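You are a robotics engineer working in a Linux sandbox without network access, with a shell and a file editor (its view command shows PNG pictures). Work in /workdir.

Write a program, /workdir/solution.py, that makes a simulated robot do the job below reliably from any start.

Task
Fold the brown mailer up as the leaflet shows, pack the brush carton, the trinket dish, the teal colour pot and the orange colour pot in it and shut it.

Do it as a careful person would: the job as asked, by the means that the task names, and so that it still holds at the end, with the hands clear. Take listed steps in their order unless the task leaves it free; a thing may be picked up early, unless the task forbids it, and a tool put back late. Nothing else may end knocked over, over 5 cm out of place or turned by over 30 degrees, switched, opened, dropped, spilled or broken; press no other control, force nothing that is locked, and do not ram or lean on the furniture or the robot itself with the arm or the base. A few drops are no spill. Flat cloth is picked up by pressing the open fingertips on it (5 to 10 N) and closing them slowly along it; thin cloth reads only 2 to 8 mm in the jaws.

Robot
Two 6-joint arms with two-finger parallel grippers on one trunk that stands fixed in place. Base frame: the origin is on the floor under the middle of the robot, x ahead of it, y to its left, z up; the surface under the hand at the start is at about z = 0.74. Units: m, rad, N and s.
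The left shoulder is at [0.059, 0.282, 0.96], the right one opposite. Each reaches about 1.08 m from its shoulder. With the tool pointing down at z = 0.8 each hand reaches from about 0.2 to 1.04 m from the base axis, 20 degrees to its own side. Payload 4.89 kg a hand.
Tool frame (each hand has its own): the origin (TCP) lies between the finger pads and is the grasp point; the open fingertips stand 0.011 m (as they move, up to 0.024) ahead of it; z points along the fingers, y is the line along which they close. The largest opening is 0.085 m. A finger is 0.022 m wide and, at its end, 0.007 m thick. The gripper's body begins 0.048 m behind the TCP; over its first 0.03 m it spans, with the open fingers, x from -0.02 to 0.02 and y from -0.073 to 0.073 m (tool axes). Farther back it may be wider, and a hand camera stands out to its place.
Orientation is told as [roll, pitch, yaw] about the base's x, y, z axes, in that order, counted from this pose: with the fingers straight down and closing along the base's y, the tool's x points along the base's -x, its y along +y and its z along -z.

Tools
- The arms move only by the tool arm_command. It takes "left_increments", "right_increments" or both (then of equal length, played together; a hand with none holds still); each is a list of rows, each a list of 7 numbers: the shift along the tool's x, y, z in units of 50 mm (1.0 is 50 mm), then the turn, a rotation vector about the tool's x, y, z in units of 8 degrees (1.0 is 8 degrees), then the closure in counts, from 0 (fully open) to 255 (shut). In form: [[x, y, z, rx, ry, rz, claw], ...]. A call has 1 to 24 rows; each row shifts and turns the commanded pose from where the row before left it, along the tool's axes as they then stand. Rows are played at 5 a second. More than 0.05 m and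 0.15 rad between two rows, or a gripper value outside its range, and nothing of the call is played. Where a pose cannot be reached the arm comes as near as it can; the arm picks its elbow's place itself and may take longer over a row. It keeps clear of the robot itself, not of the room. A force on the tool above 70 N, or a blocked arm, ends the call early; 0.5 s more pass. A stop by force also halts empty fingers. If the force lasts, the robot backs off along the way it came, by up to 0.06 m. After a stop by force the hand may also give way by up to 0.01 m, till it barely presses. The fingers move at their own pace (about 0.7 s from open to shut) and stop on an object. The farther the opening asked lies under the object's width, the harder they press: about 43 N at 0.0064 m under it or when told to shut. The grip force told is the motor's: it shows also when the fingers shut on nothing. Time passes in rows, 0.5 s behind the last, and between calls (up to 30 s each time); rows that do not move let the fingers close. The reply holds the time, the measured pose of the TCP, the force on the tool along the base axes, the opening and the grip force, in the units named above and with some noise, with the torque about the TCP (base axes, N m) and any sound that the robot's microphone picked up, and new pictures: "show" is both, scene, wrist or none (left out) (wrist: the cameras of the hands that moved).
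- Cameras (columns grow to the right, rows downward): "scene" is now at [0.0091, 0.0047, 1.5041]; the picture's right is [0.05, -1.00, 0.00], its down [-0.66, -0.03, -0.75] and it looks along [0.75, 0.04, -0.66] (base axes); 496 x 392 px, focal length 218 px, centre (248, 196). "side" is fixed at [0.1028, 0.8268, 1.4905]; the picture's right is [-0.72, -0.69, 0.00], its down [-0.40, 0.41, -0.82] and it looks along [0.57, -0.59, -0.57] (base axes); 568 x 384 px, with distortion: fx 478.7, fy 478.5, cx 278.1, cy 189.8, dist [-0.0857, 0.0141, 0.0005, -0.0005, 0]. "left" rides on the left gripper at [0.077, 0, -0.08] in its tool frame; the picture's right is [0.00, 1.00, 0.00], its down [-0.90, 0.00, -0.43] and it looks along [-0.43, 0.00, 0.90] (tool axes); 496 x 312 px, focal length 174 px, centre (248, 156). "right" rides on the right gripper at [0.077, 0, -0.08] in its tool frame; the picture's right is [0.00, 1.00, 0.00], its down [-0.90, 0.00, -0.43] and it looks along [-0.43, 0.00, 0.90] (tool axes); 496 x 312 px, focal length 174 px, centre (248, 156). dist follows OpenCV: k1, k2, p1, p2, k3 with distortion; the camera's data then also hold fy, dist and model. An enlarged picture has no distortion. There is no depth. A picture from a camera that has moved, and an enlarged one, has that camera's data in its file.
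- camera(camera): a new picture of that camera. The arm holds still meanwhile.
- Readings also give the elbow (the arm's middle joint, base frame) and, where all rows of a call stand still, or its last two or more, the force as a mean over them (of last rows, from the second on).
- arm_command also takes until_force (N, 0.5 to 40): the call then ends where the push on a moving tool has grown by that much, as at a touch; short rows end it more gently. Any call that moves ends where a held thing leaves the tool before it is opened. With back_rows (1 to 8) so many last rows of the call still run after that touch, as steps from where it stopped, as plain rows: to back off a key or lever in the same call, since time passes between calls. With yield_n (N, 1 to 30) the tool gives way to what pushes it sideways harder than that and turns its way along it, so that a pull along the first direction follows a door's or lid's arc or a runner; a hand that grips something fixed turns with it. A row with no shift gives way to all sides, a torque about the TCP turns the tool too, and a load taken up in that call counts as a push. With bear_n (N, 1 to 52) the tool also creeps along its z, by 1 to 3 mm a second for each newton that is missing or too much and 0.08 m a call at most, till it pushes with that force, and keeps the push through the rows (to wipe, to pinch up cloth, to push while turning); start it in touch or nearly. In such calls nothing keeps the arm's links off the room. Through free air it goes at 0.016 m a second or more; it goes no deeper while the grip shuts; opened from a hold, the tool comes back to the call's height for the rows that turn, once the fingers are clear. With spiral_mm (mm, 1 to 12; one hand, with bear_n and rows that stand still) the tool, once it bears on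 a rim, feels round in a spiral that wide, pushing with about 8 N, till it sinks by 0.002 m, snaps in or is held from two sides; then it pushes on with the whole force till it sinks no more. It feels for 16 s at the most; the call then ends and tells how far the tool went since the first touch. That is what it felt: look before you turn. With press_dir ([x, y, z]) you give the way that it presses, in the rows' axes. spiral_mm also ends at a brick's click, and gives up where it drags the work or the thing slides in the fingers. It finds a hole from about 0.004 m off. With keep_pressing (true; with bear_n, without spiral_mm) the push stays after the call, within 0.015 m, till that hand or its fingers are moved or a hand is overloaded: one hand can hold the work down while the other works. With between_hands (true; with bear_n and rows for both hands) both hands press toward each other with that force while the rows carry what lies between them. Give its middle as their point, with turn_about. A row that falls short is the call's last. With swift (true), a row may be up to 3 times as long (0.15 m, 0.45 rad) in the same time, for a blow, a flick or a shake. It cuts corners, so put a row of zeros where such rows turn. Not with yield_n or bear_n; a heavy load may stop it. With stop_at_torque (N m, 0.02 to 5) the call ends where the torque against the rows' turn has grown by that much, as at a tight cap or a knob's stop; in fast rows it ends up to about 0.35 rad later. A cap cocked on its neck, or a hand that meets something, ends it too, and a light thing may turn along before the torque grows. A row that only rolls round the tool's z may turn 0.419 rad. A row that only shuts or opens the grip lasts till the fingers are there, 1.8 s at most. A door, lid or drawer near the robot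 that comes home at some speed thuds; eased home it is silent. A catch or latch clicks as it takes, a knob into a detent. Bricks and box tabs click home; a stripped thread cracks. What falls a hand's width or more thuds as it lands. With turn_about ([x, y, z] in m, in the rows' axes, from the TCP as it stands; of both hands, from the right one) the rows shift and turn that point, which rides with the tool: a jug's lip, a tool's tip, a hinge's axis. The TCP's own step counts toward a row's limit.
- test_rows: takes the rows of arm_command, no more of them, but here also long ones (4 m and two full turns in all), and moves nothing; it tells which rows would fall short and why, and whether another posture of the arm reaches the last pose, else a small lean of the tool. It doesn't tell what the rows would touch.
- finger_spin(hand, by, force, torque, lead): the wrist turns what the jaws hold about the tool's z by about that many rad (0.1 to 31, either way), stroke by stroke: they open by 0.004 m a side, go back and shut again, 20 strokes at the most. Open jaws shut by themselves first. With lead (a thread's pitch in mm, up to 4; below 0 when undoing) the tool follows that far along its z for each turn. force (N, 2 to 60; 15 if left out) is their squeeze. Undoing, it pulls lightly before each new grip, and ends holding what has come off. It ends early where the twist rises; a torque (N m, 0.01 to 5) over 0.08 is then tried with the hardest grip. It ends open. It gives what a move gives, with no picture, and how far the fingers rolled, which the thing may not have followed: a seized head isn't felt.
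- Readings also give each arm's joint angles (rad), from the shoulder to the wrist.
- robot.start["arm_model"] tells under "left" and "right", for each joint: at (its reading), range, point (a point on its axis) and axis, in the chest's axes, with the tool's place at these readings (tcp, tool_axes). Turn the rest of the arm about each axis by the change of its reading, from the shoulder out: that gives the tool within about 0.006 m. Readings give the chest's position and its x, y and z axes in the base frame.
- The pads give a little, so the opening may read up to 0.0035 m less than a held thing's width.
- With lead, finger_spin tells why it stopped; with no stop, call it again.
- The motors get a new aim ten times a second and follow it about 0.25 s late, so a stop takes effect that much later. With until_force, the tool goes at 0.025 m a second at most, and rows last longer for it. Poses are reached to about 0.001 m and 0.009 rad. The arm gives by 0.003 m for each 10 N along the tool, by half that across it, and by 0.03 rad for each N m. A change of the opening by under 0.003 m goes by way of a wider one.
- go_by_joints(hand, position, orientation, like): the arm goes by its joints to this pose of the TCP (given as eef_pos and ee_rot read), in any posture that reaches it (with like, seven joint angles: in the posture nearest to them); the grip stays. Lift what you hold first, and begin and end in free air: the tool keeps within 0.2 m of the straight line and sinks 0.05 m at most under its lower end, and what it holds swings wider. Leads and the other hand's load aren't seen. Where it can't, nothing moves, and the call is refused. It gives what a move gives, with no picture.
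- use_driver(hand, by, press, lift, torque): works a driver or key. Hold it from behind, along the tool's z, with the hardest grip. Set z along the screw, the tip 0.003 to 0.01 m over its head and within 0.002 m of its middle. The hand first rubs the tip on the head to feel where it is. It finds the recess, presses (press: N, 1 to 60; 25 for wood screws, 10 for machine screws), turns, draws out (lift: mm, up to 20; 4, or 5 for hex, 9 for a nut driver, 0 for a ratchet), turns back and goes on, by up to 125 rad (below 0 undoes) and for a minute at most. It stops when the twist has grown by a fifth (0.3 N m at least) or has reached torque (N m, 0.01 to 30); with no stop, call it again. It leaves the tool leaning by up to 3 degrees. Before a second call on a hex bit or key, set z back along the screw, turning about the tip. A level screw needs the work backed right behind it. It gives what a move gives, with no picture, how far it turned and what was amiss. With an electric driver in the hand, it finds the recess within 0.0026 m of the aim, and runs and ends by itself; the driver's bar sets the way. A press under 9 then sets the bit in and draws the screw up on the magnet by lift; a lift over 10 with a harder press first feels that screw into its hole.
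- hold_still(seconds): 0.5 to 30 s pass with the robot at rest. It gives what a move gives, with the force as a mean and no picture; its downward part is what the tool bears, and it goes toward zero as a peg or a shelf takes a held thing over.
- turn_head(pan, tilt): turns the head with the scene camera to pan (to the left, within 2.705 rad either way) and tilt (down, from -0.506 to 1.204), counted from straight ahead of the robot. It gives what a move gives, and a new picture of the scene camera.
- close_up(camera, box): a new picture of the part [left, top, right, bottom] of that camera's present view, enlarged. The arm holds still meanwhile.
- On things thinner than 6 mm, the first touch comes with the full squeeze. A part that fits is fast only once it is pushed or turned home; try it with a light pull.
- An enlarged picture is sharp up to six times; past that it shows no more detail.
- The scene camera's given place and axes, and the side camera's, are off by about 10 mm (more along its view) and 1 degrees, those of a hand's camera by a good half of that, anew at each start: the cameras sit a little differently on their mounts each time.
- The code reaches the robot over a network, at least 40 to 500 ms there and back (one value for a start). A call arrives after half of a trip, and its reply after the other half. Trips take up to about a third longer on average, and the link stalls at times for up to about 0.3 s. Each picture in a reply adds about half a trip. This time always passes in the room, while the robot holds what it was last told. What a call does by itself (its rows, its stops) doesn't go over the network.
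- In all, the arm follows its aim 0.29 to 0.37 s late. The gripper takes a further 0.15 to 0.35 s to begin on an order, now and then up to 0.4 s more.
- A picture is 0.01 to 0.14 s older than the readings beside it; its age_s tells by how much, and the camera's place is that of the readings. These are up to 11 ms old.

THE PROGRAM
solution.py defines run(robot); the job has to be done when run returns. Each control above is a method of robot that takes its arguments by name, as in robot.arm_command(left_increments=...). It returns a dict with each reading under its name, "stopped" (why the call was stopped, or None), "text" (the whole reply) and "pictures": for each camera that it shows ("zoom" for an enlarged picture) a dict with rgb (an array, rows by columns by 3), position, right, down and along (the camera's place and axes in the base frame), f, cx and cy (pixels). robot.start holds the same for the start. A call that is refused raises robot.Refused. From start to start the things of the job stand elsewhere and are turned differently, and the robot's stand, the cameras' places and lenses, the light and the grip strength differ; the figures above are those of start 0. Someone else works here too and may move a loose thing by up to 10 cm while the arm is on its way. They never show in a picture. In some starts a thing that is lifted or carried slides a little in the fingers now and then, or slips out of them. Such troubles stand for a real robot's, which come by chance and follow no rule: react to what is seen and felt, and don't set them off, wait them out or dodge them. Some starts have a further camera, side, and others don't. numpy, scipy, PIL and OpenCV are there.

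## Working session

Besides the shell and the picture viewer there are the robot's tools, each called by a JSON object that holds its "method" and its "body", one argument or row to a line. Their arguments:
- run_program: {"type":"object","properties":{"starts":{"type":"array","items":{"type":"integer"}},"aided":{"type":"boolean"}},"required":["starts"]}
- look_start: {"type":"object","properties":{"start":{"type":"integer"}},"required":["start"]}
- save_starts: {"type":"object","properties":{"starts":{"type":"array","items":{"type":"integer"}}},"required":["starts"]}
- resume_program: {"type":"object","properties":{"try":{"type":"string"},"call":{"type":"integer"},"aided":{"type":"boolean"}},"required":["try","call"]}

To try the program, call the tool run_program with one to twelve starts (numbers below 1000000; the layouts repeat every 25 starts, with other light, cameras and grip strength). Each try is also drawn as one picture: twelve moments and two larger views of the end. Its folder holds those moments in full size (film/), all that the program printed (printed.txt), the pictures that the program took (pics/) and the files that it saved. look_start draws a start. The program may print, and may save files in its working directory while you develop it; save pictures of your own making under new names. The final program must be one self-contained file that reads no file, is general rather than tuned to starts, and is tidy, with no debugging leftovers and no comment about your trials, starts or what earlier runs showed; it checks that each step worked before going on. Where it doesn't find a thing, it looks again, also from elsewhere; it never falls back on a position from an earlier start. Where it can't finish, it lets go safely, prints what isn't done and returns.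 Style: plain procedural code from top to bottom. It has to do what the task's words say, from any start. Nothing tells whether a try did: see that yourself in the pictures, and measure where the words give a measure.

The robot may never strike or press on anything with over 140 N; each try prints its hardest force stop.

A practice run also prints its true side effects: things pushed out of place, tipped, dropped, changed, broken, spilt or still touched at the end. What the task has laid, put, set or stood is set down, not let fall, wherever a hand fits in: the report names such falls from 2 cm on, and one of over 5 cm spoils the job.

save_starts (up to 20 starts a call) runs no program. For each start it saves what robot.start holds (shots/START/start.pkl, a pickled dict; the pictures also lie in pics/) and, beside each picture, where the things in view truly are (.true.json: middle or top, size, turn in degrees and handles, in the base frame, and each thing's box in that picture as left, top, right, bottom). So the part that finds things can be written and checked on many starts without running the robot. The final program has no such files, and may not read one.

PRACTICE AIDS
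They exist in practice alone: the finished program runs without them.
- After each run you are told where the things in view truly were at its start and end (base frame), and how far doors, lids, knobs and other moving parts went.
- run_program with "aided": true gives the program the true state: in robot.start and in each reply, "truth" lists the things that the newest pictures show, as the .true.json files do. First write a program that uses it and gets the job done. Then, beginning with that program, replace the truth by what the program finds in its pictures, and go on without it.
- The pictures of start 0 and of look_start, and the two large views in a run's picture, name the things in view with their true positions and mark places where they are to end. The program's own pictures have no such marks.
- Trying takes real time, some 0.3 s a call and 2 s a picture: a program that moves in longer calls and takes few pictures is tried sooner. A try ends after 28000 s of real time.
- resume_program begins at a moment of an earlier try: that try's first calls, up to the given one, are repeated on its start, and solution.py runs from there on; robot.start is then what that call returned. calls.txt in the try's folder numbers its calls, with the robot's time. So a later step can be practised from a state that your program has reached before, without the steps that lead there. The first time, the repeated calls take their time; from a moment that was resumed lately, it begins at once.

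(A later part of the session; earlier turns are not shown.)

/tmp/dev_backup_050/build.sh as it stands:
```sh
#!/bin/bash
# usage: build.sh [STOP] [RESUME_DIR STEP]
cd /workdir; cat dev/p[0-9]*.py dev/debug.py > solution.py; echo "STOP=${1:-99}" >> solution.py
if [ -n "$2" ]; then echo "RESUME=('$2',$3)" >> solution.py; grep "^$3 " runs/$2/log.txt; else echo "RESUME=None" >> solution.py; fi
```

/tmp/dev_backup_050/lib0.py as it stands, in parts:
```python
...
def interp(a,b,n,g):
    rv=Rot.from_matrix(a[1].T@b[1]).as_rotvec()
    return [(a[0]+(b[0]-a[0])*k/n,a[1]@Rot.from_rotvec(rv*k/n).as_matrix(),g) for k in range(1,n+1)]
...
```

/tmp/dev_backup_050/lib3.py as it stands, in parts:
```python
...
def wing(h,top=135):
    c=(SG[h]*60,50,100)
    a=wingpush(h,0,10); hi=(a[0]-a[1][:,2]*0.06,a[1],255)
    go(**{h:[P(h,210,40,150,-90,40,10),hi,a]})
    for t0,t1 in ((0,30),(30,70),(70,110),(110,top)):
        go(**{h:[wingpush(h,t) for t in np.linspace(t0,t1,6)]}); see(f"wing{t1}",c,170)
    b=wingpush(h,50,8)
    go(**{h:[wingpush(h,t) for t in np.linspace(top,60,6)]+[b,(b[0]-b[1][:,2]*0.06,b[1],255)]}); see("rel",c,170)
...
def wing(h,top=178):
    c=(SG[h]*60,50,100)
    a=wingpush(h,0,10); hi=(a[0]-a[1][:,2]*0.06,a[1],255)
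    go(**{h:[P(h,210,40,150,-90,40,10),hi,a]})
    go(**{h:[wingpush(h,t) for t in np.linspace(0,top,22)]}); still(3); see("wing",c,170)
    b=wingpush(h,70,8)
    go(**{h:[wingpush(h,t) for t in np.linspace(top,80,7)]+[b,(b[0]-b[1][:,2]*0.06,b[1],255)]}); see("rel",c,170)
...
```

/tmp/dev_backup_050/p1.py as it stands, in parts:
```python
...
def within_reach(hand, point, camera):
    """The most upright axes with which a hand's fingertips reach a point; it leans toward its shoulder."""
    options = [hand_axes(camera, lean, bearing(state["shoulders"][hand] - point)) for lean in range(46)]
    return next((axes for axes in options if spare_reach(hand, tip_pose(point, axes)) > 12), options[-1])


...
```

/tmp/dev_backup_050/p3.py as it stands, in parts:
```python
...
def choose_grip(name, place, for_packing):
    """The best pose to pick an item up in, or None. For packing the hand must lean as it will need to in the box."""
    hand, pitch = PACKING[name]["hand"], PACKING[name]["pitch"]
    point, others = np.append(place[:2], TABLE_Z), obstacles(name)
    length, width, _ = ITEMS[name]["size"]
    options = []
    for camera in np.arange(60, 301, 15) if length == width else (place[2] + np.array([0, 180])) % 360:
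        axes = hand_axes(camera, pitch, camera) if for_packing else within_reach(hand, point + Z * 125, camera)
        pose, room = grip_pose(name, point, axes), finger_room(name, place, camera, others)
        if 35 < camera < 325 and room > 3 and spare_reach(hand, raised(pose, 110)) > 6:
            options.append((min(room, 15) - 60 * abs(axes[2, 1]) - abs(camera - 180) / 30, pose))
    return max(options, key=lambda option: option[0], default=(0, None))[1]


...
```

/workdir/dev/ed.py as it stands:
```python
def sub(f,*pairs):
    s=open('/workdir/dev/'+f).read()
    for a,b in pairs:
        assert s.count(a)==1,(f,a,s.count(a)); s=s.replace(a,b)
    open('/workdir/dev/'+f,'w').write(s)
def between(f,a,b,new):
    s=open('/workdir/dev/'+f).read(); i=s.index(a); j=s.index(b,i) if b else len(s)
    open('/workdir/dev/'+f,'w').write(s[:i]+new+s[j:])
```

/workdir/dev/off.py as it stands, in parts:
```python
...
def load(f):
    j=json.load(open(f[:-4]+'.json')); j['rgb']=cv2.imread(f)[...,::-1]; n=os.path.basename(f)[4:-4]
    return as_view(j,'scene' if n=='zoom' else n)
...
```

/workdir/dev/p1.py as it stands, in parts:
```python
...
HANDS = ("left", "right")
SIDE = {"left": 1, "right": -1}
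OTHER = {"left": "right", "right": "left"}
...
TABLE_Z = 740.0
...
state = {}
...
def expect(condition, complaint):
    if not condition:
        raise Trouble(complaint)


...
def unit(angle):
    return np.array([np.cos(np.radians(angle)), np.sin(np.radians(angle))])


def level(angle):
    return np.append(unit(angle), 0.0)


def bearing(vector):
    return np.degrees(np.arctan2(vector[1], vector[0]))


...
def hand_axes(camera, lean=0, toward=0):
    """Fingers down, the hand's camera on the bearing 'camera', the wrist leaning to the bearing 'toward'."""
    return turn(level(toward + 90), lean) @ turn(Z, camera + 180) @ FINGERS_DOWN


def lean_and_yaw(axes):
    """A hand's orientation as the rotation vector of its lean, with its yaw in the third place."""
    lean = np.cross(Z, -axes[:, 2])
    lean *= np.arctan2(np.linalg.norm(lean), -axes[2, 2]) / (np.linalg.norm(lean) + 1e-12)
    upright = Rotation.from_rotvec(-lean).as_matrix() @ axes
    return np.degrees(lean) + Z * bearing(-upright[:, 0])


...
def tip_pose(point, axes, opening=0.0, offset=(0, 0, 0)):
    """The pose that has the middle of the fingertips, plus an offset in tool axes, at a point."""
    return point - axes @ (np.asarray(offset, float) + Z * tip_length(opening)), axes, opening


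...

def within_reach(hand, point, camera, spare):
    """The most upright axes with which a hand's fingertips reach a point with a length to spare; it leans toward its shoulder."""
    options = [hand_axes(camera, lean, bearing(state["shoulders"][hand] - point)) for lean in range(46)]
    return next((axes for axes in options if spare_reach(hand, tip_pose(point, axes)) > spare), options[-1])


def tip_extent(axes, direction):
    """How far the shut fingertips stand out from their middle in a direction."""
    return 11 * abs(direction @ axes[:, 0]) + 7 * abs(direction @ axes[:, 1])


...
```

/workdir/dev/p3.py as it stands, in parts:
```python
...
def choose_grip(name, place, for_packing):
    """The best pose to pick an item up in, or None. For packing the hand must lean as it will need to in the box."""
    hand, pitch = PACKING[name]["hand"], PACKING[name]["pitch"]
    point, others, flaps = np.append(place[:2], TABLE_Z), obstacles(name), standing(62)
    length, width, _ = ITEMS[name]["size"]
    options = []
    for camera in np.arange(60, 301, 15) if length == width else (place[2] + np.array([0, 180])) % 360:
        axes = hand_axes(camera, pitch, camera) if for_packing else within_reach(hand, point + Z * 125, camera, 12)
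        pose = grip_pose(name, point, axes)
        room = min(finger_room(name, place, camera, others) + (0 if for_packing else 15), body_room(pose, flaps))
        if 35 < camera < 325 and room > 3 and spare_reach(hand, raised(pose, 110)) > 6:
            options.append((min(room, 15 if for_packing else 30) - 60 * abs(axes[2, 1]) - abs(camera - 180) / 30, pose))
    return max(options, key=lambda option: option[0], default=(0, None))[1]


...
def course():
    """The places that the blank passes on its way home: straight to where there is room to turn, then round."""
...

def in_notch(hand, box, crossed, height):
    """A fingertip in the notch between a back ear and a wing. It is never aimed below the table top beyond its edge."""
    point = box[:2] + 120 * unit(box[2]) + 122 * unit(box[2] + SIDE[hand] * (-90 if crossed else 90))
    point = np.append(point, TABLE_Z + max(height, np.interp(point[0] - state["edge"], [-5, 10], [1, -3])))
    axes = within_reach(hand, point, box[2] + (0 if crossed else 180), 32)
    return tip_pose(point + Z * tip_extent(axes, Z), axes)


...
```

```bash
cd /workdir && for r in $(ls -d runs/* | tail -3); do echo $r; sed -n '/^3 /,$p' $r/log.txt | cut -c1-200; done
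```

```text
runs/098_start13
3 bring_home #74 t85
  o5 #80 bring_home s0.94 [888.3 -32.  159.3] e[-0.6 -0.   0. ]
    steer:1002 l d[ 0.1 -0.7  2.9] f[ 1.3 -0.1  5.7] l0 r d[ 0.9 -0.1  3. ] f[2.1 3.6 4.9] l0
    steer:1002 l d[ 0.8 -0.3  4.7] f[0.  4.6 9.5] l0 r d[1.4 0.5 4.7] f[-0.4 -4.4 12.7] l0
  o6 #90 bring_home s0.92 [727.1 -69.1  89.1] e[0.2 0.8 0.2]
  o7 #96 bring_home s0.81 [727.4 -69.5  89.1] e[0.4 0.5 0.3]
    steer:1002 l d[-0.3  0.1  2.8] f[-3.4  0.6  5.3] l0 r d[ 0.8 -0.1  2.9] f[-0.3 -1.9  6.2] l0
    steer:1002 l d[-0.3  0.5  3.1] f[-0.5  5.3  6.7] l0 r d[0.8 1.3 2.9] f[-1.8 -4.1  8.1] l0
  o8 #105 bring_home s0.93 [715.8 -53.   79.8] e[0.7 0.3 0. ]
  o9 #111 bring_home s0.92 [715.7 -53.4  79.7] e[ 0.5 -0.1  0.1]
    steer:1002 l d[-0.1 -0.2  2.8] f[-1.5  0.8  7.3] l0 r d[0.8 0.5 2.7] f[-1.  -0.1  3.5] l7
    steer:1002 l d[0.5 0.8 4.4] f[-4.1  2.4 11.4] l0 r d[1.7 1.4 2.9] f[3.3 2.3 6.7] l0
  o10 #121 bring_home s0.99 [651.4 -10.4   4.8] e[ 0.4 -0.1 -0.3]
4 raise_front_wall #121 t147
  o11 #128 make_room s0.98 [651.9 -10.2   4.7] e[ 0.9 -0.2 -0.3]
  o12 #132 approach s0.89 [651.1 -10.5   4.7] e[-0.1 -0.1 -0. ]
   hold l #135 f[-6.7  1.5 23. ] h5.8
   up l f[-4.6  1.1 25.7] d[1.2 0.4 0.7] sunk11.4
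  o13 #146 raise_front_ s0.96 [653.  -10.5   5. ] e[-0.   0.1  0. ] fw=80 lfe=-6/-9 rfe=-6/-9
5 fold_back_wall #146 t182
  o14 #153 make_room s0.90 [653.2 -10.5   5. ] e[0.2 0.5 0. ]
  o15 #157 approach s0.95 [652.8 -10.4   5.1] e[0.  0.2 0.1] (fw 84)
  o16 #166 get_set s0.95 [659.    0.8   0.9] e[ 0.4 -0.2 -0.1] bw=0
  o17 #170 approach s0.93 [659.1   1.2   0.9] e[ 0.2  0.2 -0. ] (fw 84)
    crease_:1145 #171 t208.4 R d[-1.7  1.2 -2.2] f[ 0.2 -0.3  0.4] w35.2/35 g0 L f[-0.1 -0.5 -1.2] d[ 0.6 -0.2 -0.6]
    crease_:1146 #172 t210.2 R d[-1.5  1.3 -2. ] f[0.2 0.1 0. ] w1.8/0 g30 L f[0.1 0.2 0.1] d[ 0.6 -0.3 -0.6]
    crease_:1151 #173 t211.2 R d[-1.   0.5 -2. ] f[-0.5  0.1  0.6] w1.8/0 g31 L f[ 0.5 -0.1 -0.3] d[ 0.6 -0.3 -0.6]
  o18 #177 approach s0.92 [655.2  -0.9   0.1] e[0.2 0.1 0.1] (fw 89)
   hold l #180 f[-5.9  1.  22. ] h6.0
    crease_:1155 #181 t222.7 R d[-2.1  2.6 -3. ] f[ 2.3  4.3 -8.1] w1.8/0 g30 L f[-8.1 -0.2 25.8] d[ 0.7 -0.8  1. ]
    crease_:1157 #183 t226.0 R d[ 0.7  2.4 -0.8] f[ 5.5  1.3 -3.5] w1.8/0 g30 L f[-6.2  0.2 26. ] d[ 0.6 -0.8  0.8]
   up l f[-6.2  0.2 26. ] d[ 0.6 -0.8  0.8] sunk11.5
    crease_:1158 #185 t228.6 R d[-1.2  2.3 -0.7] f[ 0.6 -0.5  0.2] w1.8/0 g30 L f[-0.2  0.8  0.3] d[-0.6  0.5  0.4]
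    crease_:1159 #186 t230.3 R d[-1.6  1.8 -1.6] f[-0.2  0.6  0. ] w1.8/0 g30 L f[-0.4  0.2  0.7] d[-0.5 -0.1  0.7]
   hold l #189 f[-5.7  0.  23.6] h7.4
    crease_:1161 #190 t237.5 R d[-1.5  2.2 -1.9] f[ 0.3  0.  -0.2] w28.1/28 g0 L f[-6.1 -0.6 25.8] d[ 1.5 -0.7  2.3]
    crease_:1162 #191 t238.9 R d[-1.3  2.5 -2.3] f[-0.2 -0.3  0.1] w28.1/28 g0 L f[-5.8  0.3 25.3] d[ 1.5 -0.7  2.3]
  o19 #195 crease_back_ s0.77 [652.1  -0.8   0.1] e[ 0.3  0.1 -0.2] bw=25/25 (fw 84)
   up l f[-1.5  1.8 27.8] d[ 2.3 -0.5  2.5] sunk8.7
  o20 #211 fold_back_wa s0.97 [655.1  -0.2   1. ] e[0.4 0.1 0. ] bw=96 lid=-1 fw=87 lfe=-13/-21 lbe=-27 rfe=-14/-21 rbe=-27
6 fold_ears('right',) #211 t291
end 290.8
runs/098_start20
3 bring_home #68 t84
  o5 #74 bring_home s0.95 [869.7  -4.1 150.4] e[-0.2  0.  -0.1]
    steer:1002 l d[-0.6 -0.   2.9] f[-2.4  0.1  6.8] l0 r d[0.8 0.2 2.6] f[-1.6 -0.9  6.2] l0
   !! #78 steer:1002  left hand out of reach, approached as far as the arm can: row 4 (row 4: the arm would meet the other arm; short by 0.006 m and 0.052 rad)
time_s: 104.5
left_eef_pos: [0.9454, 0.0808, 0.765]
left_ee_rot: [0.239, -0.108, -1.511]
left_wrist_force: [-1.4, 2.6, 6.4]
left_moment: [0.11, 0.05, 0.0]
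left_width: 0.0
left_gripper_force: 22.5
left_joint angles: [0.215, 1.26, 0.0, 0.613, 2.133, 1.534, -1.278]
left_elbow: [0.4512, 0.3277, 1.0902]
left hand out of reach, approached as far as the arm can: row 4 (row 4: the arm would meet the other arm; short by 0.006 m and 0.052 rad)
right_eef_pos: [0.713, 0.0672, 0.7657]
right_ee_rot: [-0.002, 0.002, -1.545]
right_wrist_force: [-3.3, -4.6, 11.8]
right_moment: [-0.11, 0.09, -0.04]
right_width: 0.0002
right_gripper_force: 21.1
right_joint angles: [0.475, 1.0, 0.0, 1.056, 2.053, 1.567, 2.019]

   !! #79 steer:1002 stopped in row 2 (left hand): the arm was blocked (hand on something outside); the commanded pose is now the m stopped in row 2 (left hand): the arm was blocked (hand on something
time_s: 105.5
left_eef_pos: [0.9453, 0.0793, 0.7651]
left_ee_rot: [0.244, -0.108, -1.518]
left_wrist_force: [0.9, -2.8, 4.0]
left_moment: [-0.02, -0.02, -0.01]
left_width: 0.0
left_gripper_force: 22.5
left_joint angles: [0.216, 1.258, 0.0, 0.62, 2.143, 1.534, -1.285]
left_elbow: [0.455, 0.3248, 1.0892]
right_eef_pos: [0.713, 0.0684, 0.766]
right_ee_rot: [-0.004, 0.002, -1.55]
right_wrist_force: [0.9, 0.1, 3.8]
right_moment: [0.03, -0.02, -0.03]
right_width: 0.0002
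right_gripper_force: 21.2
right_joint angles: [0.476, 1.0, 0.0, 1.054, 2.051, 1.567, 2.026]
right_elbow: [0.3764, -0.2511, 1.1915]
left joints allow a turn about the tool's z of: [1.745, -4.189]
right joints allow a turn about the 
   XX #79 stopped in row 2 (left hand): the arm was blocked (hand on something outside); the commanded pose is now the measured one [0.0, 0.2] [ 0.9 -2.8  4. ] [0.9 0.1 3.8]
   TT stopped in row 2 (left hand): the arm was blocked (hand on something outside); the commanded pose is now the measured one
   !! #81 tries:1639  right hand out of reach, approached as far as the arm can: row 1 (row 1: the arm would meet the other arm; short by 0.025 m and 0.0 rad)
time_s: 107.7
left_eef_pos: [0.9453, 0.0794, 0.7651]
left_ee_rot: [0.244, -0.11, -1.518]
left_wrist_force: [0.4, -1.5, 4.0]
left_moment: [-0.02, 0.01, -0.05]
left_width: 0.0
left_gripper_force: 21.8
left_joint angles: [0.215, 1.258, 0.0, 0.621, 2.143, 1.532, -1.285]
left_elbow: [0.4506, 0.3256, 1.091]
right_eef_pos: [0.7137, 0.0674, 0.7685]
right_ee_rot: [-0.004, 0.0, -1.548]
right_wrist_force: [-0.6, 0.8, -0.7]
right_moment: [0.01, 0.03, -0.03]
right_width: 0.0002
right_gripper_force: 25.5
right_joint angles: [0.475, 0.997, 0.0, 1.051, 2.044, 1.569, 2.023]
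right_elbow: [0.3748, -0.25, 1.1882]
right hand out of reach, approached as far as the arm can: row 1 (row 1: the arm would meet the oth
   XX #81 a pose is out of reach [0.0, 0.2] [ 0.4 -1.5  4. ] [-0.6  0.8 -0.7]
  o6 #95 tries s0.98 [859.3 -56.  101.6] e[ 0.3 -0.  -0.4]
3 bring_home #95 t120
  o7 #101 bring_home s0.88 [859.4 -55.4 101.7] e[ 0.3  1.1 -0.1]
    steer:1002 l d[-0.4  0.8  2.3] f[-0.5  0.5  2.8] l15 r d[-0.   0.7  3.1] f[1.2 2.4 3.3] l0
   !! #104 steer:1002  right hand out of reach, approached as far as the arm can: row 12 (row 12: the arm would meet the other arm; short by 0.003 m and 0.017 rad)
time_s: 136.7
left_eef_pos: [0.9492, 0.074, 0.7649]
left_ee_rot: [0.258, -0.103, -1.58]
left_wrist_force: [-0.5, 1.6, 2.9]
left_moment: [0.05, 0.01, -0.03]
left_width: 0.0
left_gripper_force: 22.4
left_joint angles: [0.218, 1.274, 0.0, 0.592, 2.138, 1.527, -1.34]
left_elbow: [0.4555, 0.3257, 1.0847]
right_eef_pos: [0.7116, 0.0681, 0.7651]
right_ee_rot: [0.003, 0.005, -1.548]
right_wrist_force: [0.0, -3.3, 6.9]
right_moment: [0.02, -0.02, -0.02]
right_width: 0.0002
right_gripper_force: 25.0
right_joint angles: [0.476, 0.993, 0.0, 1.07, 2.068, 1.567, 2.025]
right_elbow: [0.3723, -0.2493, 1.1923]
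right hand out of reach, approached as far as the arm can: row 12 (row 12: the arm would meet the o
   !! #105 steer:1002  left hand out of reach, approached as far as the arm can: row 1 (row 1: the arm would meet the other arm; short by 0.005 m and 0.052 rad) right hand out of reach, approached as 
time_s: 137.7
left_eef_pos: [0.9492, 0.0738, 0.7648]
left_ee_rot: [0.258, -0.103, -1.58]
left_wrist_force: [0.7, 2.4, 3.1]
left_moment: [0.08, -0.01, -0.01]
left_width: 0.0
left_gripper_force: 22.2
left_joint angles: [0.218, 1.274, 0.0, 0.592, 2.14, 1.527, -1.34]
left_elbow: [0.4555, 0.3257, 1.0847]
left hand out of reach, approached as far as the arm can: row 1 (row 1: the arm would meet the other arm; short by 0.005 m and 0.052 rad)
right_eef_pos: [0.7116, 0.0683, 0.7651]
right_ee_rot: [0.003, 0.007, -1.548]
right_wrist_force: [-0.3, -3.4, 7.2]
right_moment: [0.04, -0.02, -0.02]
right_width: 0.0002
right_gripper_force: 25.0
right_joint angles: [0.476, 0.993, 0.0, 1.07, 2.07, 1.566, 2.025]

   !! #106 steer:1002 stopped in row 1 (left hand): the arm was blocked (hand on something outside); the commanded pose is now the m stopped in row 1 (left hand): the arm was blocked (hand on somethin
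time_s: 138.5
left_eef_pos: [0.949, 0.0738, 0.765]
left_ee_rot: [0.258, -0.105, -1.58]
left_wrist_force: [-0.4, 1.0, 0.9]
left_moment: [-0.01, 0.0, -0.01]
left_width: 0.0
left_gripper_force: 22.1
left_joint angles: [0.218, 1.272, 0.0, 0.593, 2.14, 1.525, -1.34]
left_elbow: [0.4544, 0.3261, 1.0843]
right_eef_pos: [0.7115, 0.0684, 0.7656]
right_ee_rot: [0.001, 0.007, -1.546]
right_wrist_force: [0.8, 0.0, 2.7]
right_moment: [0.01, -0.04, 0.01]
right_width: 0.0002
right_gripper_force: 25.7
right_joint angles: [0.476, 0.993, 0.0, 1.068, 2.066, 1.566, 2.025]
right_elbow: [0.3723, -0.2493, 1.1923]
left joints allow a turn about the tool's z of: [1.571, -4.363]
right joints allow a turn about the to
   XX #106 stopped in row 1 (left hand): the arm was blocked (hand on something outside); the commanded pose is now the measured one [0.0, 0.2] [-0.4  1.   0.9] [0.8 0.  2.7]
   TT stopped in row 1 (left hand): the arm was blocked (hand on something outside); the commanded pose is now the measured one
   !! #108 tries:1639  right hand out of reach, approached as far as the arm can: row 1 (row 1: the arm would meet the other arm; short by 0.025 m and 0.0 rad)
time_s: 140.6
left_eef_pos: [0.9491, 0.0739, 0.7651]
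left_ee_rot: [0.258, -0.105, -1.58]
left_wrist_force: [0.0, 0.1, 1.3]
left_moment: [0.01, 0.02, 0.01]
left_width: 0.0
left_gripper_force: 22.2
left_joint angles: [0.218, 1.272, 0.0, 0.593, 2.14, 1.524, -1.34]
left_elbow: [0.4544, 0.3261, 1.0843]
right_eef_pos: [0.7114, 0.0682, 0.7698]
right_ee_rot: [0.002, 0.005, -1.546]
right_wrist_force: [-0.7, 0.0, 0.3]
right_moment: [-0.01, -0.02, 0.02]
right_width: 0.0002
right_gripper_force: 25.0
right_joint angles: [0.476, 0.988, 0.0, 1.066, 2.059, 1.566, 2.023]
right_elbow: [0.3706, -0.2506, 1.1931]
right hand out of reach, approached as far as the arm can: row 1 (row 1: the arm would meet the othe
   XX #108 a pose is out of reach [0.0, 0.2] [0.  0.1 1.3] [-0.7  0.   0.3]
  o8 #116 tries s0.97 [849.9 -51.5  95.8] e[-0.1  0.5 -0.2]
3 bring_home #116 t152
  o9 #122 bring_home s0.68 [849.9 -51.3  95.9] e[0.  0.6 0.1]
    steer:1002 l d[-0.1  0.6  2.2] f[-0.4 -0.6  3.3] l16 r d[ 0.  -0.9  2.9] f[0.5 0.1 2.6] l0
   !! #125 steer:1002  right hand out of reach, approached as far as the arm can: row 10 (row 10: the arm would meet the other arm; short by 0.004 m and 0.035 rad)
time_s: 168.2
left_eef_pos: [0.9476, 0.0731, 0.7649]
left_ee_rot: [0.26, -0.098, -1.585]
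left_wrist_force: [-1.9, 2.3, 4.3]
left_moment: [0.05, 0.01, 0.0]
left_width: 0.0
left_gripper_force: 22.6
left_joint angles: [0.222, 1.271, 0.0, 0.6, 2.143, 1.531, -1.346]
left_elbow: [0.4532, 0.3247, 1.0831]
right_eef_pos: [0.7112, 0.0648, 0.7639]
right_ee_rot: [0.001, -0.002, -1.54]
right_wrist_force: [-0.7, -3.4, 3.6]
right_moment: [-0.01, -0.01, -0.03]
right_width: 0.0002
right_gripper_force: 25.3
right_joint angles: [0.475, 0.993, 0.0, 1.073, 2.066, 1.573, 2.014]
right_elbow: [0.3742, -0.2486, 1.1914]
right hand out of reach, approached as far as the arm can: row 10 (row 10: the arm would meet the 
   !! #126 steer:1002 stopped in row 1 (left hand): the arm was blocked (hand on something outside); the commanded pose is now the m stopped in row 1 (left hand): the arm was blocked (hand on somethin
time_s: 169.1
left_eef_pos: [0.947, 0.0724, 0.765]
left_ee_rot: [0.258, -0.098, -1.586]
left_wrist_force: [0.5, -0.9, 1.3]
left_moment: [-0.03, -0.01, 0.0]
left_width: 0.0
left_gripper_force: 22.4
left_joint angles: [0.222, 1.269, 0.0, 0.602, 2.143, 1.531, -1.346]
left_elbow: [0.4532, 0.3247, 1.0831]
right_eef_pos: [0.7109, 0.0653, 0.7639]
right_ee_rot: [0.001, 0.0, -1.54]
right_wrist_force: [-0.7, 0.8, 0.2]
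right_moment: [0.04, -0.04, -0.02]
right_width: 0.0002
right_gripper_force: 25.3
right_joint angles: [0.475, 0.993, 0.0, 1.073, 2.066, 1.573, 2.014]
right_elbow: [0.3752, -0.2499, 1.191]
left joints allow a turn about the tool's z of: [1.571, -4.363]
right joints allow a turn about the t
   XX #126 stopped in row 1 (left hand): the arm was blocked (hand on something outside); the commanded pose is now the measured one [0.0, 0.2] [ 0.5 -0.9  1.3] [-0.7  0.8  0.2]
   TT stopped in row 1 (left hand): the arm was blocked (hand on something outside); the commanded pose is now the measured one
   !! #128 tries:1639  left hand out of reach, approached as far as the arm can: row 1 (row 1: the arm would meet the other arm; short by 0.032 m and 0.0 rad)
time_s: 171.4
left_eef_pos: [0.9478, 0.0733, 0.7652]
left_ee_rot: [0.26, -0.098, -1.587]
left_wrist_force: [0.1, 0.3, 0.9]
left_moment: [-0.01, 0.01, 0.0]
left_width: 0.0
left_gripper_force: 22.1
left_joint angles: [0.222, 1.269, 0.0, 0.602, 2.145, 1.531, -1.346]
left_elbow: [0.4536, 0.3255, 1.0856]
left hand out of reach, approached as far as the arm can: row 1 (row 1: the arm would meet the other arm; short by 0.032 m and 0.0 rad)
right_eef_pos: [0.7112, 0.0649, 0.764]
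right_ee_rot: [0.001, 0.0, -1.54]
right_wrist_force: [-0.9, -0.4, 0.4]
right_moment: [0.02, 0.01, 0.03]
right_width: 0.0002
right_gripper_force: 24.7
right_joint angles: [0.475, 0.993, 0.0, 1.073, 2.066, 1.573, 2.014]
right_
   XX #128 a pose is out of reach [0.0, 0.2] [0.1 0.3 0.9] [-0.9 -0.4  0.4]
  o10 #136 tries s0.89 [846.  -52.1  94.9] e[-0.   0.9 -0.1]
3 bring_home #136 t183
  o11 #142 bring_home s0.62 [846.  -51.7  95. ] e[-0.3  1.  -0.3]
    steer:1002 l d[0.2 0.8 2.1] f[-0.8  1.8  3.5] l16 r d[ 0.4 -2.1  3.1] f[-0.6 -2.4  3.7] l0
   !! #145 steer:1002  left hand out of reach, approached as far as the arm can: row 10 (row 10: the arm would meet the other arm; short by 0.006 m and 0.052 rad)
time_s: 196.9
left_eef_pos: [0.9495, 0.0779, 0.7651]
left_ee_rot: [0.262, -0.108, -1.55]
left_wrist_force: [-1.2, 1.4, 4.7]
left_moment: [0.12, 0.03, 0.03]
left_width: 0.0
left_gripper_force: 22.1
left_joint angles: [0.216, 1.267, 0.0, 0.607, 2.154, 1.531, -1.314]
left_elbow: [0.4544, 0.323, 1.0878]
left hand out of reach, approached as far as the arm can: row 10 (row 10: the arm would meet the other arm; short by 0.006 m and 0.052 rad)
right_eef_pos: [0.7112, 0.0689, 0.7638]
right_ee_rot: [-0.002, -0.002, -1.585]
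right_wrist_force: [-0.9, -3.0, 5.0]
right_moment: [0.01, 0.04, -0.01]
right_width: 0.0002
right_gripper_force: 24.8
right_joint angles: [0.478, 1.0, 0.0, 1.058, 2.056, 1.573, 2.06
   !! #146 steer:1002 stopped in row 2 (left hand): the arm was blocked (hand on something outside); the commanded pose is now the m stopped in row 2 (left hand): the arm was blocked (hand on somethin
time_s: 197.8
left_eef_pos: [0.9497, 0.0771, 0.7651]
left_ee_rot: [0.262, -0.108, -1.55]
left_wrist_force: [-0.9, -0.3, -0.2]
left_moment: [0.03, 0.03, 0.04]
left_width: 0.0
left_gripper_force: 22.6
left_joint angles: [0.216, 1.267, 0.0, 0.609, 2.155, 1.531, -1.312]
left_elbow: [0.4544, 0.323, 1.0878]
right_eef_pos: [0.7109, 0.0699, 0.7639]
right_ee_rot: [-0.002, -0.002, -1.585]
right_wrist_force: [-0.6, -0.2, 1.6]
right_moment: [0.0, 0.04, 0.01]
right_width: 0.0002
right_gripper_force: 25.0
right_joint angles: [0.48, 1.0, 0.0, 1.058, 2.056, 1.571, 2.065]
right_elbow: [0.3715, -0.2499, 1.1925]
left joints allow a turn about the tool's z of: [0.0, -4.363]
right joints allow a turn about the t
   XX #146 stopped in row 2 (left hand): the arm was blocked (hand on something outside); the commanded pose is now the measured one [0.0, 0.2] [-0.9 -0.3 -0.2] [-0.6 -0.2  1.6]
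   TT stopped in row 2 (left hand): the arm was blocked (hand on something outside); the commanded pose is now the measured one
end 197.8
runs/098_start21
3 bring_home #50 t68
  o4 #56 bring_home s0.91 [ 858.6    3.4 -167. ] e[-0. -0.  0.]
    steer:1002 l d[1.5 0.6 3.1] f[-2.3  0.9  6. ] l0 r d[ 0.8 -0.2  3. ] f[ 0.1 -0.3  7.6] l0
    steer:1002 l d[ 0.2 -0.4  4.7] f[ 1.5  5.9 12.9] l0 r d[ 0.  -2.6  3.4] f[-1.7 -6.1 10.7] l7
  o5 #66 bring_home s0.90 [775.   64.6 -88.5] e[ 0.1 -0.3  0.3]
  o6 #72 bring_home s0.91 [775.1  64.3 -88.6] e[ 0.1 -0.7  0.2]
    steer:1002 l d[-0.3  1.1  3. ] f[-1.4  1.1  7.5] l0 r d[-0.5 -1.5  2.5] f[-1.  -2.3  4.7] l6
    steer:1002 l d[0.2 0.2 3. ] f[-3.6  5.7 12.5] l0 r d[-0.2 -2.9  2.2] f[-0.3 -2.5  6.1] l7
  o7 #81 bring_home s0.88 [764.8  52.9 -80.2] e[ 0.2 -0.2  0.1]
  o8 #87 bring_home s0.64 [764.9  53.1 -80.4] e[ 0.3 -0.2 -0.2]
    steer:1002 l d[-0.7 -0.3  2. ] f[-0.9 -0.8  5. ] l17 r d[-0.8 -0.5  2.8] f[-1.8 -0.9  8. ] l0
    steer:1002 l d[ 1.6 -1.4  2.9] f[ 4.3 -1.6  6.2] l0 r d[ 1.2 -2.3  4.6] f[-3.2 -1.6 10.8] l0
  o9 #97 bring_home s0.92 [698.5 -17.3  -5.6] e[ 0.6 -0.1  0.3]
4 raise_front_wall #97 t142
  o10 #104 make_room s0.95 [698.9 -17.3  -5.5] e[ 0.9 -0.3  0.5]
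  o11 #108 approach s0.89 [698.2 -17.3  -5.5] e[-0.  -0.1  0.2]
   hold l #111 f[-7.   2.1 23.4] h5.9
   up l f[-2.9  1.9 25.4] d[ 2.2 -0.3  0.6] sunk10.8
  o12 #122 raise_front_ s0.96 [700.4 -17.9  -5. ] e[ 0.4 -0.2  0.1] fw=84 lfe=-10/-11 rfe=-6/-11
5 fold_back_wall #122 t183
  o13 #129 make_room s0.98 [700.6 -17.7  -5. ] e[0.6 0.3 0. ]
  o14 #133 approach s0.92 [700.3 -17.8  -5. ] e[0.3 0.  0. ] (rfe -11)
  o15 #142 get_set s0.95 [706.5 -28.8   1. ] e[0.1 0.2 0.1] bw=0 (rfe -11)
  o16 #146 approach s0.95 [706.5 -28.8   1. ] e[ 0.5  0.3 -0.1] (rfe -11)
    crease_:1145 #147 t217.1 R d[ 0.1 -3.1 -2.1] f[-0.4 -0.2  0.8] w35.1/35 g0 L f[-0.3  0.1 -0.5] d[ 1.3 -1.1 -1.6]
    crease_:1146 #148 t218.7 R d[ 0.  -2.9 -1.9] f[ 0.   0.1 -0. ] w1.8/0 g24 L f[-0.   0.   0.2] d[ 1.3 -1.1 -1.6]
    crease_:1151 #149 t219.8 R d[ 0.1 -2.1 -2.6] f[ 0.5 -0.7  0.2] w1.8/0 g25 L f[-0.1  0.3 -1. ] d[ 1.3 -1.1 -1.6]
  o17 #153 approach s0.94 [704.5 -29.1  -0. ] e[ 0.5 -0.1 -0. ] (fw 90) (rfe -11)
   hold l #156 f[-5.4  1.2 22.2] h5.8
    crease_:1155 #157 t233.0 R d[ 0.1 -2.  -1.4] f[ 0.7  0.2 -4.3] w1.8/0 g24 L f[-5.6 -0.4 26.2] d[0.1 0.1 0.9]
    crease_:1157 #159 t236.7 R d[ 0.6 -2.7 -1. ] f[ 2.8 -0.3 -3.1] w1.8/0 g24 L f[-4.   0.9 24.6] d[0.2 0.2 0.7]
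   up l f[-4.   0.9 24.6] d[0.2 0.2 0.7] sunk13.6
    crease_:1158 #161 t240.3 R d[ 0.5 -2.5 -1.5] f[0.  0.  0.3] w1.8/0 g24 L f[-0.9 -0.9  0.2] d[-0.6  0.7  1. ]
    crease_:1159 #162 t242.2 R d[ 2.1 -3.5 -0.9] f[-0.1 -1.   0.1] w1.8/0 g25 L f[ 0.7  0.1 -0.3] d[-1.8 -0.1 -1. ]
   hold l #165 f[-6.8  0.4 23.3] h7.5
    crease_:1161 #166 t250.5 R d[ 1.7 -3.3 -1.2] f[ 0.4  0.2 -0.3] w28.2/28 g0 L f[-7.   0.1 25.5] d[-0.  -0.8  2.4]
    crease_:1162 #167 t252.0 R d[ 1.6 -2.   0.6] f[-0.4 -0.7 -0.3] w28.2/28 g0 L f[-7.1  1.2 25.2] d[-0.  -0.8  2.4]
  o18 #171 crease_back_ s0.88 [704.9 -29.5   0. ] e[-0.1 -0.3  0. ] bw=26/26
   up l f[-4.2 -0.3 26.3] d[ 1.7 -0.6  2.3] sunk10.4
  o19 #187 fold_back_wa s0.97 [707.8 -28.6   0.8] e[ 0.4  0.1 -0.1] bw=95 lid=-1 fw=91 lfe=-18/-22 lbe=-24 rfe=-17/-22 rbe=-24
6 fold_ears('right',) #187 t307
end 306.9
```

```bash
cd /workdir && cat > /tmp/a.py <<'E'
exec(open('/workdir/dev/off.py').read())
state['shoulders']=pickle.load(open('/workdir/runs/078_start116/state17.pkl','rb'))[0]['shoulders']
def chain(hand,pose):
    W=pose[0]-242*pose[1][:,2]; w=W-state['shoulders'][hand]
    ea=level(bearing(w)+90+SIDE[hand]*np.degrees(np.arcsin(136/np.hypot(*w[:2]))))
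    link=np.cross(ea,pose[1][:,2]); link/=np.linalg.norm(link); V=W+100*link; U=V+SIDE[hand]*136*ea
    P=[pose[0]-60*pose[1][:,2],W,V,U]
    return np.concatenate([np.linspace(a,b,12) for a,b in zip(P,P[1:])])
def gap(ps): 
    a,b=(chain(h,ps[h]) for h in HANDS); return np.linalg.norm(a[:,None]-b,axis=-1).min()
def pts(box,crossed):
    return {h:np.append(box[:2]+120*unit(box[2])+122*unit(box[2]+SIDE[h]*(-90 if crossed else 90)),TABLE_Z) for h in HANDS}
def poses(box,crossed,spare,k,add=0):
    P=pts(box,crossed); cam=box[2]+(0 if crossed else 180)
    L={h:np.hypot(*lean_and_yaw(within_reach(h,P[h],cam,spare))[:2]) for h in HANDS}
    m=max(L.values())
    return {h:tip_pose(P[h],hand_axes(cam,max(L[h],k*m),bearing(state['shoulders'][h]-P[h]))) for h in HANDS},m
for edge in (596,646,696):
  for spare,k in ((12,0),(32,0),(12,1),(20,1)):
    state['edge']=edge; state['home']=np.array([edge+62,0,0.]); state['box']=np.array([edge+170,0,150.])
    C=course()[8:]
    s=f"{edge} sp{spare} k{k} crossed"
    for a in (120,105,97,90,83,77):
        b=min(C,key=lambda b:abs(b[2]-a)); p,m=poses(b,True,spare,k); s+=f" {a}:{gap(p):.0f}/l{m:.0f}"
    s+="  uncrossed"
    for a in (100,93,86,76,60,45):
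        b=min(C,key=lambda b:abs(b[2]-a)); p,m=poses(b,False,spare,k); s+=f" {a}:{gap(p):.0f}/l{m:.0f}"
    print(s)
E
python /tmp/a.py
```

```text
596 sp12 k0 crossed 120:183/l0 105:164/l0 97:155/l0 90:150/l0 83:146/l0 77:144/l0  uncrossed 100:127/l6 93:134/l6 86:151/l4 76:168/l2 60:195/l0 45:217/l0
596 sp32 k0 crossed 120:183/l0 105:164/l0 97:155/l0 90:150/l0 83:146/l0 77:144/l0  uncrossed 100:114/l10 93:123/l10 86:140/l9 76:161/l6 60:194/l3 45:217/l0
596 sp12 k1 crossed 120:183/l0 105:164/l0 97:155/l0 90:150/l0 83:146/l0 77:144/l0  uncrossed 100:151/l6 93:159/l6 86:169/l4 76:177/l2 60:195/l0 45:217/l0
596 sp20 k1 crossed 120:183/l0 105:164/l0 97:155/l0 90:150/l0 83:146/l0 77:144/l0  uncrossed 100:152/l8 93:161/l8 86:172/l6 76:182/l4 60:195/l0 45:217/l0
646 sp12 k0 crossed 120:182/l0 105:163/l0 97:154/l0 90:146/l1 83:133/l3 77:127/l4  uncrossed 100:95/l16 93:107/l16 86:130/l14 76:153/l11 60:191/l8 45:218/l4
646 sp32 k0 crossed 120:182/l0 105:163/l0 97:144/l3 90:131/l5 83:116/l7 77:109/l8  uncrossed 100:85/l21 93:99/l21 86:125/l19 76:150/l16 60:192/l13 45:220/l8
646 sp12 k1 crossed 120:182/l0 105:163/l0 97:154/l0 90:150/l1 83:143/l3 77:138/l4  uncrossed 100:154/l16 93:166/l16 86:182/l14 76:194/l11 60:217/l8 45:229/l4
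646 sp20 k1 crossed 120:182/l0 105:163/l0 97:155/l1 90:151/l3 83:142/l4 77:137/l5  uncrossed 100:154/l17 93:167/l18 86:184/l16 76:197/l13 60:222/l10 45:232/l5
696 sp12 k0 crossed 120:181/l0 105:149/l5 97:125/l9 90:111/l11 83:93/l13 77:84/l14  uncrossed 100:73/l27 93:91/l28 86:119/l26 76:146/l23 60:193/l19 45:222/l14
696 sp32 k0 crossed 120:178/l2 105:141/l9 97:113/l14 90:97/l16 83:76/l18 77:66/l19  uncrossed 100:71/l34 93:91/l34 86:121/l32 76:148/l28 60:196/l24 45:225/l19
696 sp12 k1 crossed 120:181/l0 105:171/l5 97:162/l9 90:154/l11 83:140/l13 77:130/l14  uncrossed 100:151/l27 93:165/l28 86:186/l26 76:206/l23 60:237/l19 45:253/l14
696 sp20 k1 crossed 120:181/l0 105:172/l6 97:164/l11 90:155/l13 83:139/l15 77:129/l16  uncrossed 100:150/l30 93:164/l30 86:187/l28 76:207/l25 60:240/l21 45:256/l16
```

```bash
cd /workdir/dev && cat > /tmp/e.py <<'E'
exec(open('/workdir/dev/ed.py').read())
sub('p1.py',('''def within_reach(hand, point, camera, spare):
    """The most upright axes with which a hand's fingertips reach a point with a length to spare; it leans toward its shoulder."""
    options = [hand_axes(camera, lean, bearing(state["shoulders"][hand] - point)) for lean in range(46)]''','''def within_reach(hand, point, camera, least_lean=0):
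    """The most upright axes with which a hand's fingertips reach a point; it leans toward its shoulder."""
    options = [hand_axes(camera, lean, bearing(state["shoulders"][hand] - point)) for lean in np.arange(least_lean, 46)]'''),
 ("tip_pose(point, axes)) > spare), options[-1])","tip_pose(point, axes)) > 12), options[-1])"))
sub('p3.py',("within_reach(hand, point + Z * 125, camera, 12)","within_reach(hand, point + Z * 125, camera)"),
 ('''def in_notch(hand, box, crossed, height):
    """A fingertip in the notch between a back ear and a wing. It is never aimed below the table top beyond its edge."""
    point = box[:2] + 120 * unit(box[2]) + 122 * unit(box[2] + SIDE[hand] * (-90 if crossed else 90))
    point = np.append(point, TABLE_Z + max(height, np.interp(point[0] - state["edge"], [-5, 10], [1, -3])))
    axes = within_reach(hand, point, box[2] + (0 if crossed else 180), 32)
    return tip_pose(point + Z * tip_extent(axes, Z), axes)
''','''def notch(hand, box, crossed, height):
    """A point in the notch between a back ear and a wing. It is never below the table top beyond its edge."""
    point = box[:2] + 120 * unit(box[2]) + 122 * unit(box[2] + SIDE[hand] * (-90 if crossed else 90))
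    return np.append(point, TABLE_Z + max(height, np.interp(point[0] - state["edge"], [-5, 10], [1, -3])))


def in_notch(hand, box, crossed, height):
    """A fingertip in its notch. Where the far hand must lean, the near one leans too, which keeps the wrists apart."""
    point, camera = notch(hand, box, crossed, height), box[2] + (0 if crossed else 180)
    other = lean_and_yaw(within_reach(OTHER[hand], notch(OTHER[hand], box, crossed, height), camera))
    axes = within_reach(hand, point, camera, np.hypot(*other[:2]) * (1 if crossed else 0.5))
    return tip_pose(point + Z * tip_extent(axes, Z), axes)
'''))
E
python /tmp/e.py; cd /workdir; dev/build.sh 6 && cat >> solution.py <<'E'
TRACE=("steer",)
_crease=crease_back_wall; SW=[49,56]
def crease_back_wall(swing):
    if SW:
        _crease(SW.pop(0)); expect(SW,"forced")
    else: _crease(swing)
E
```

```text
(no output)
```

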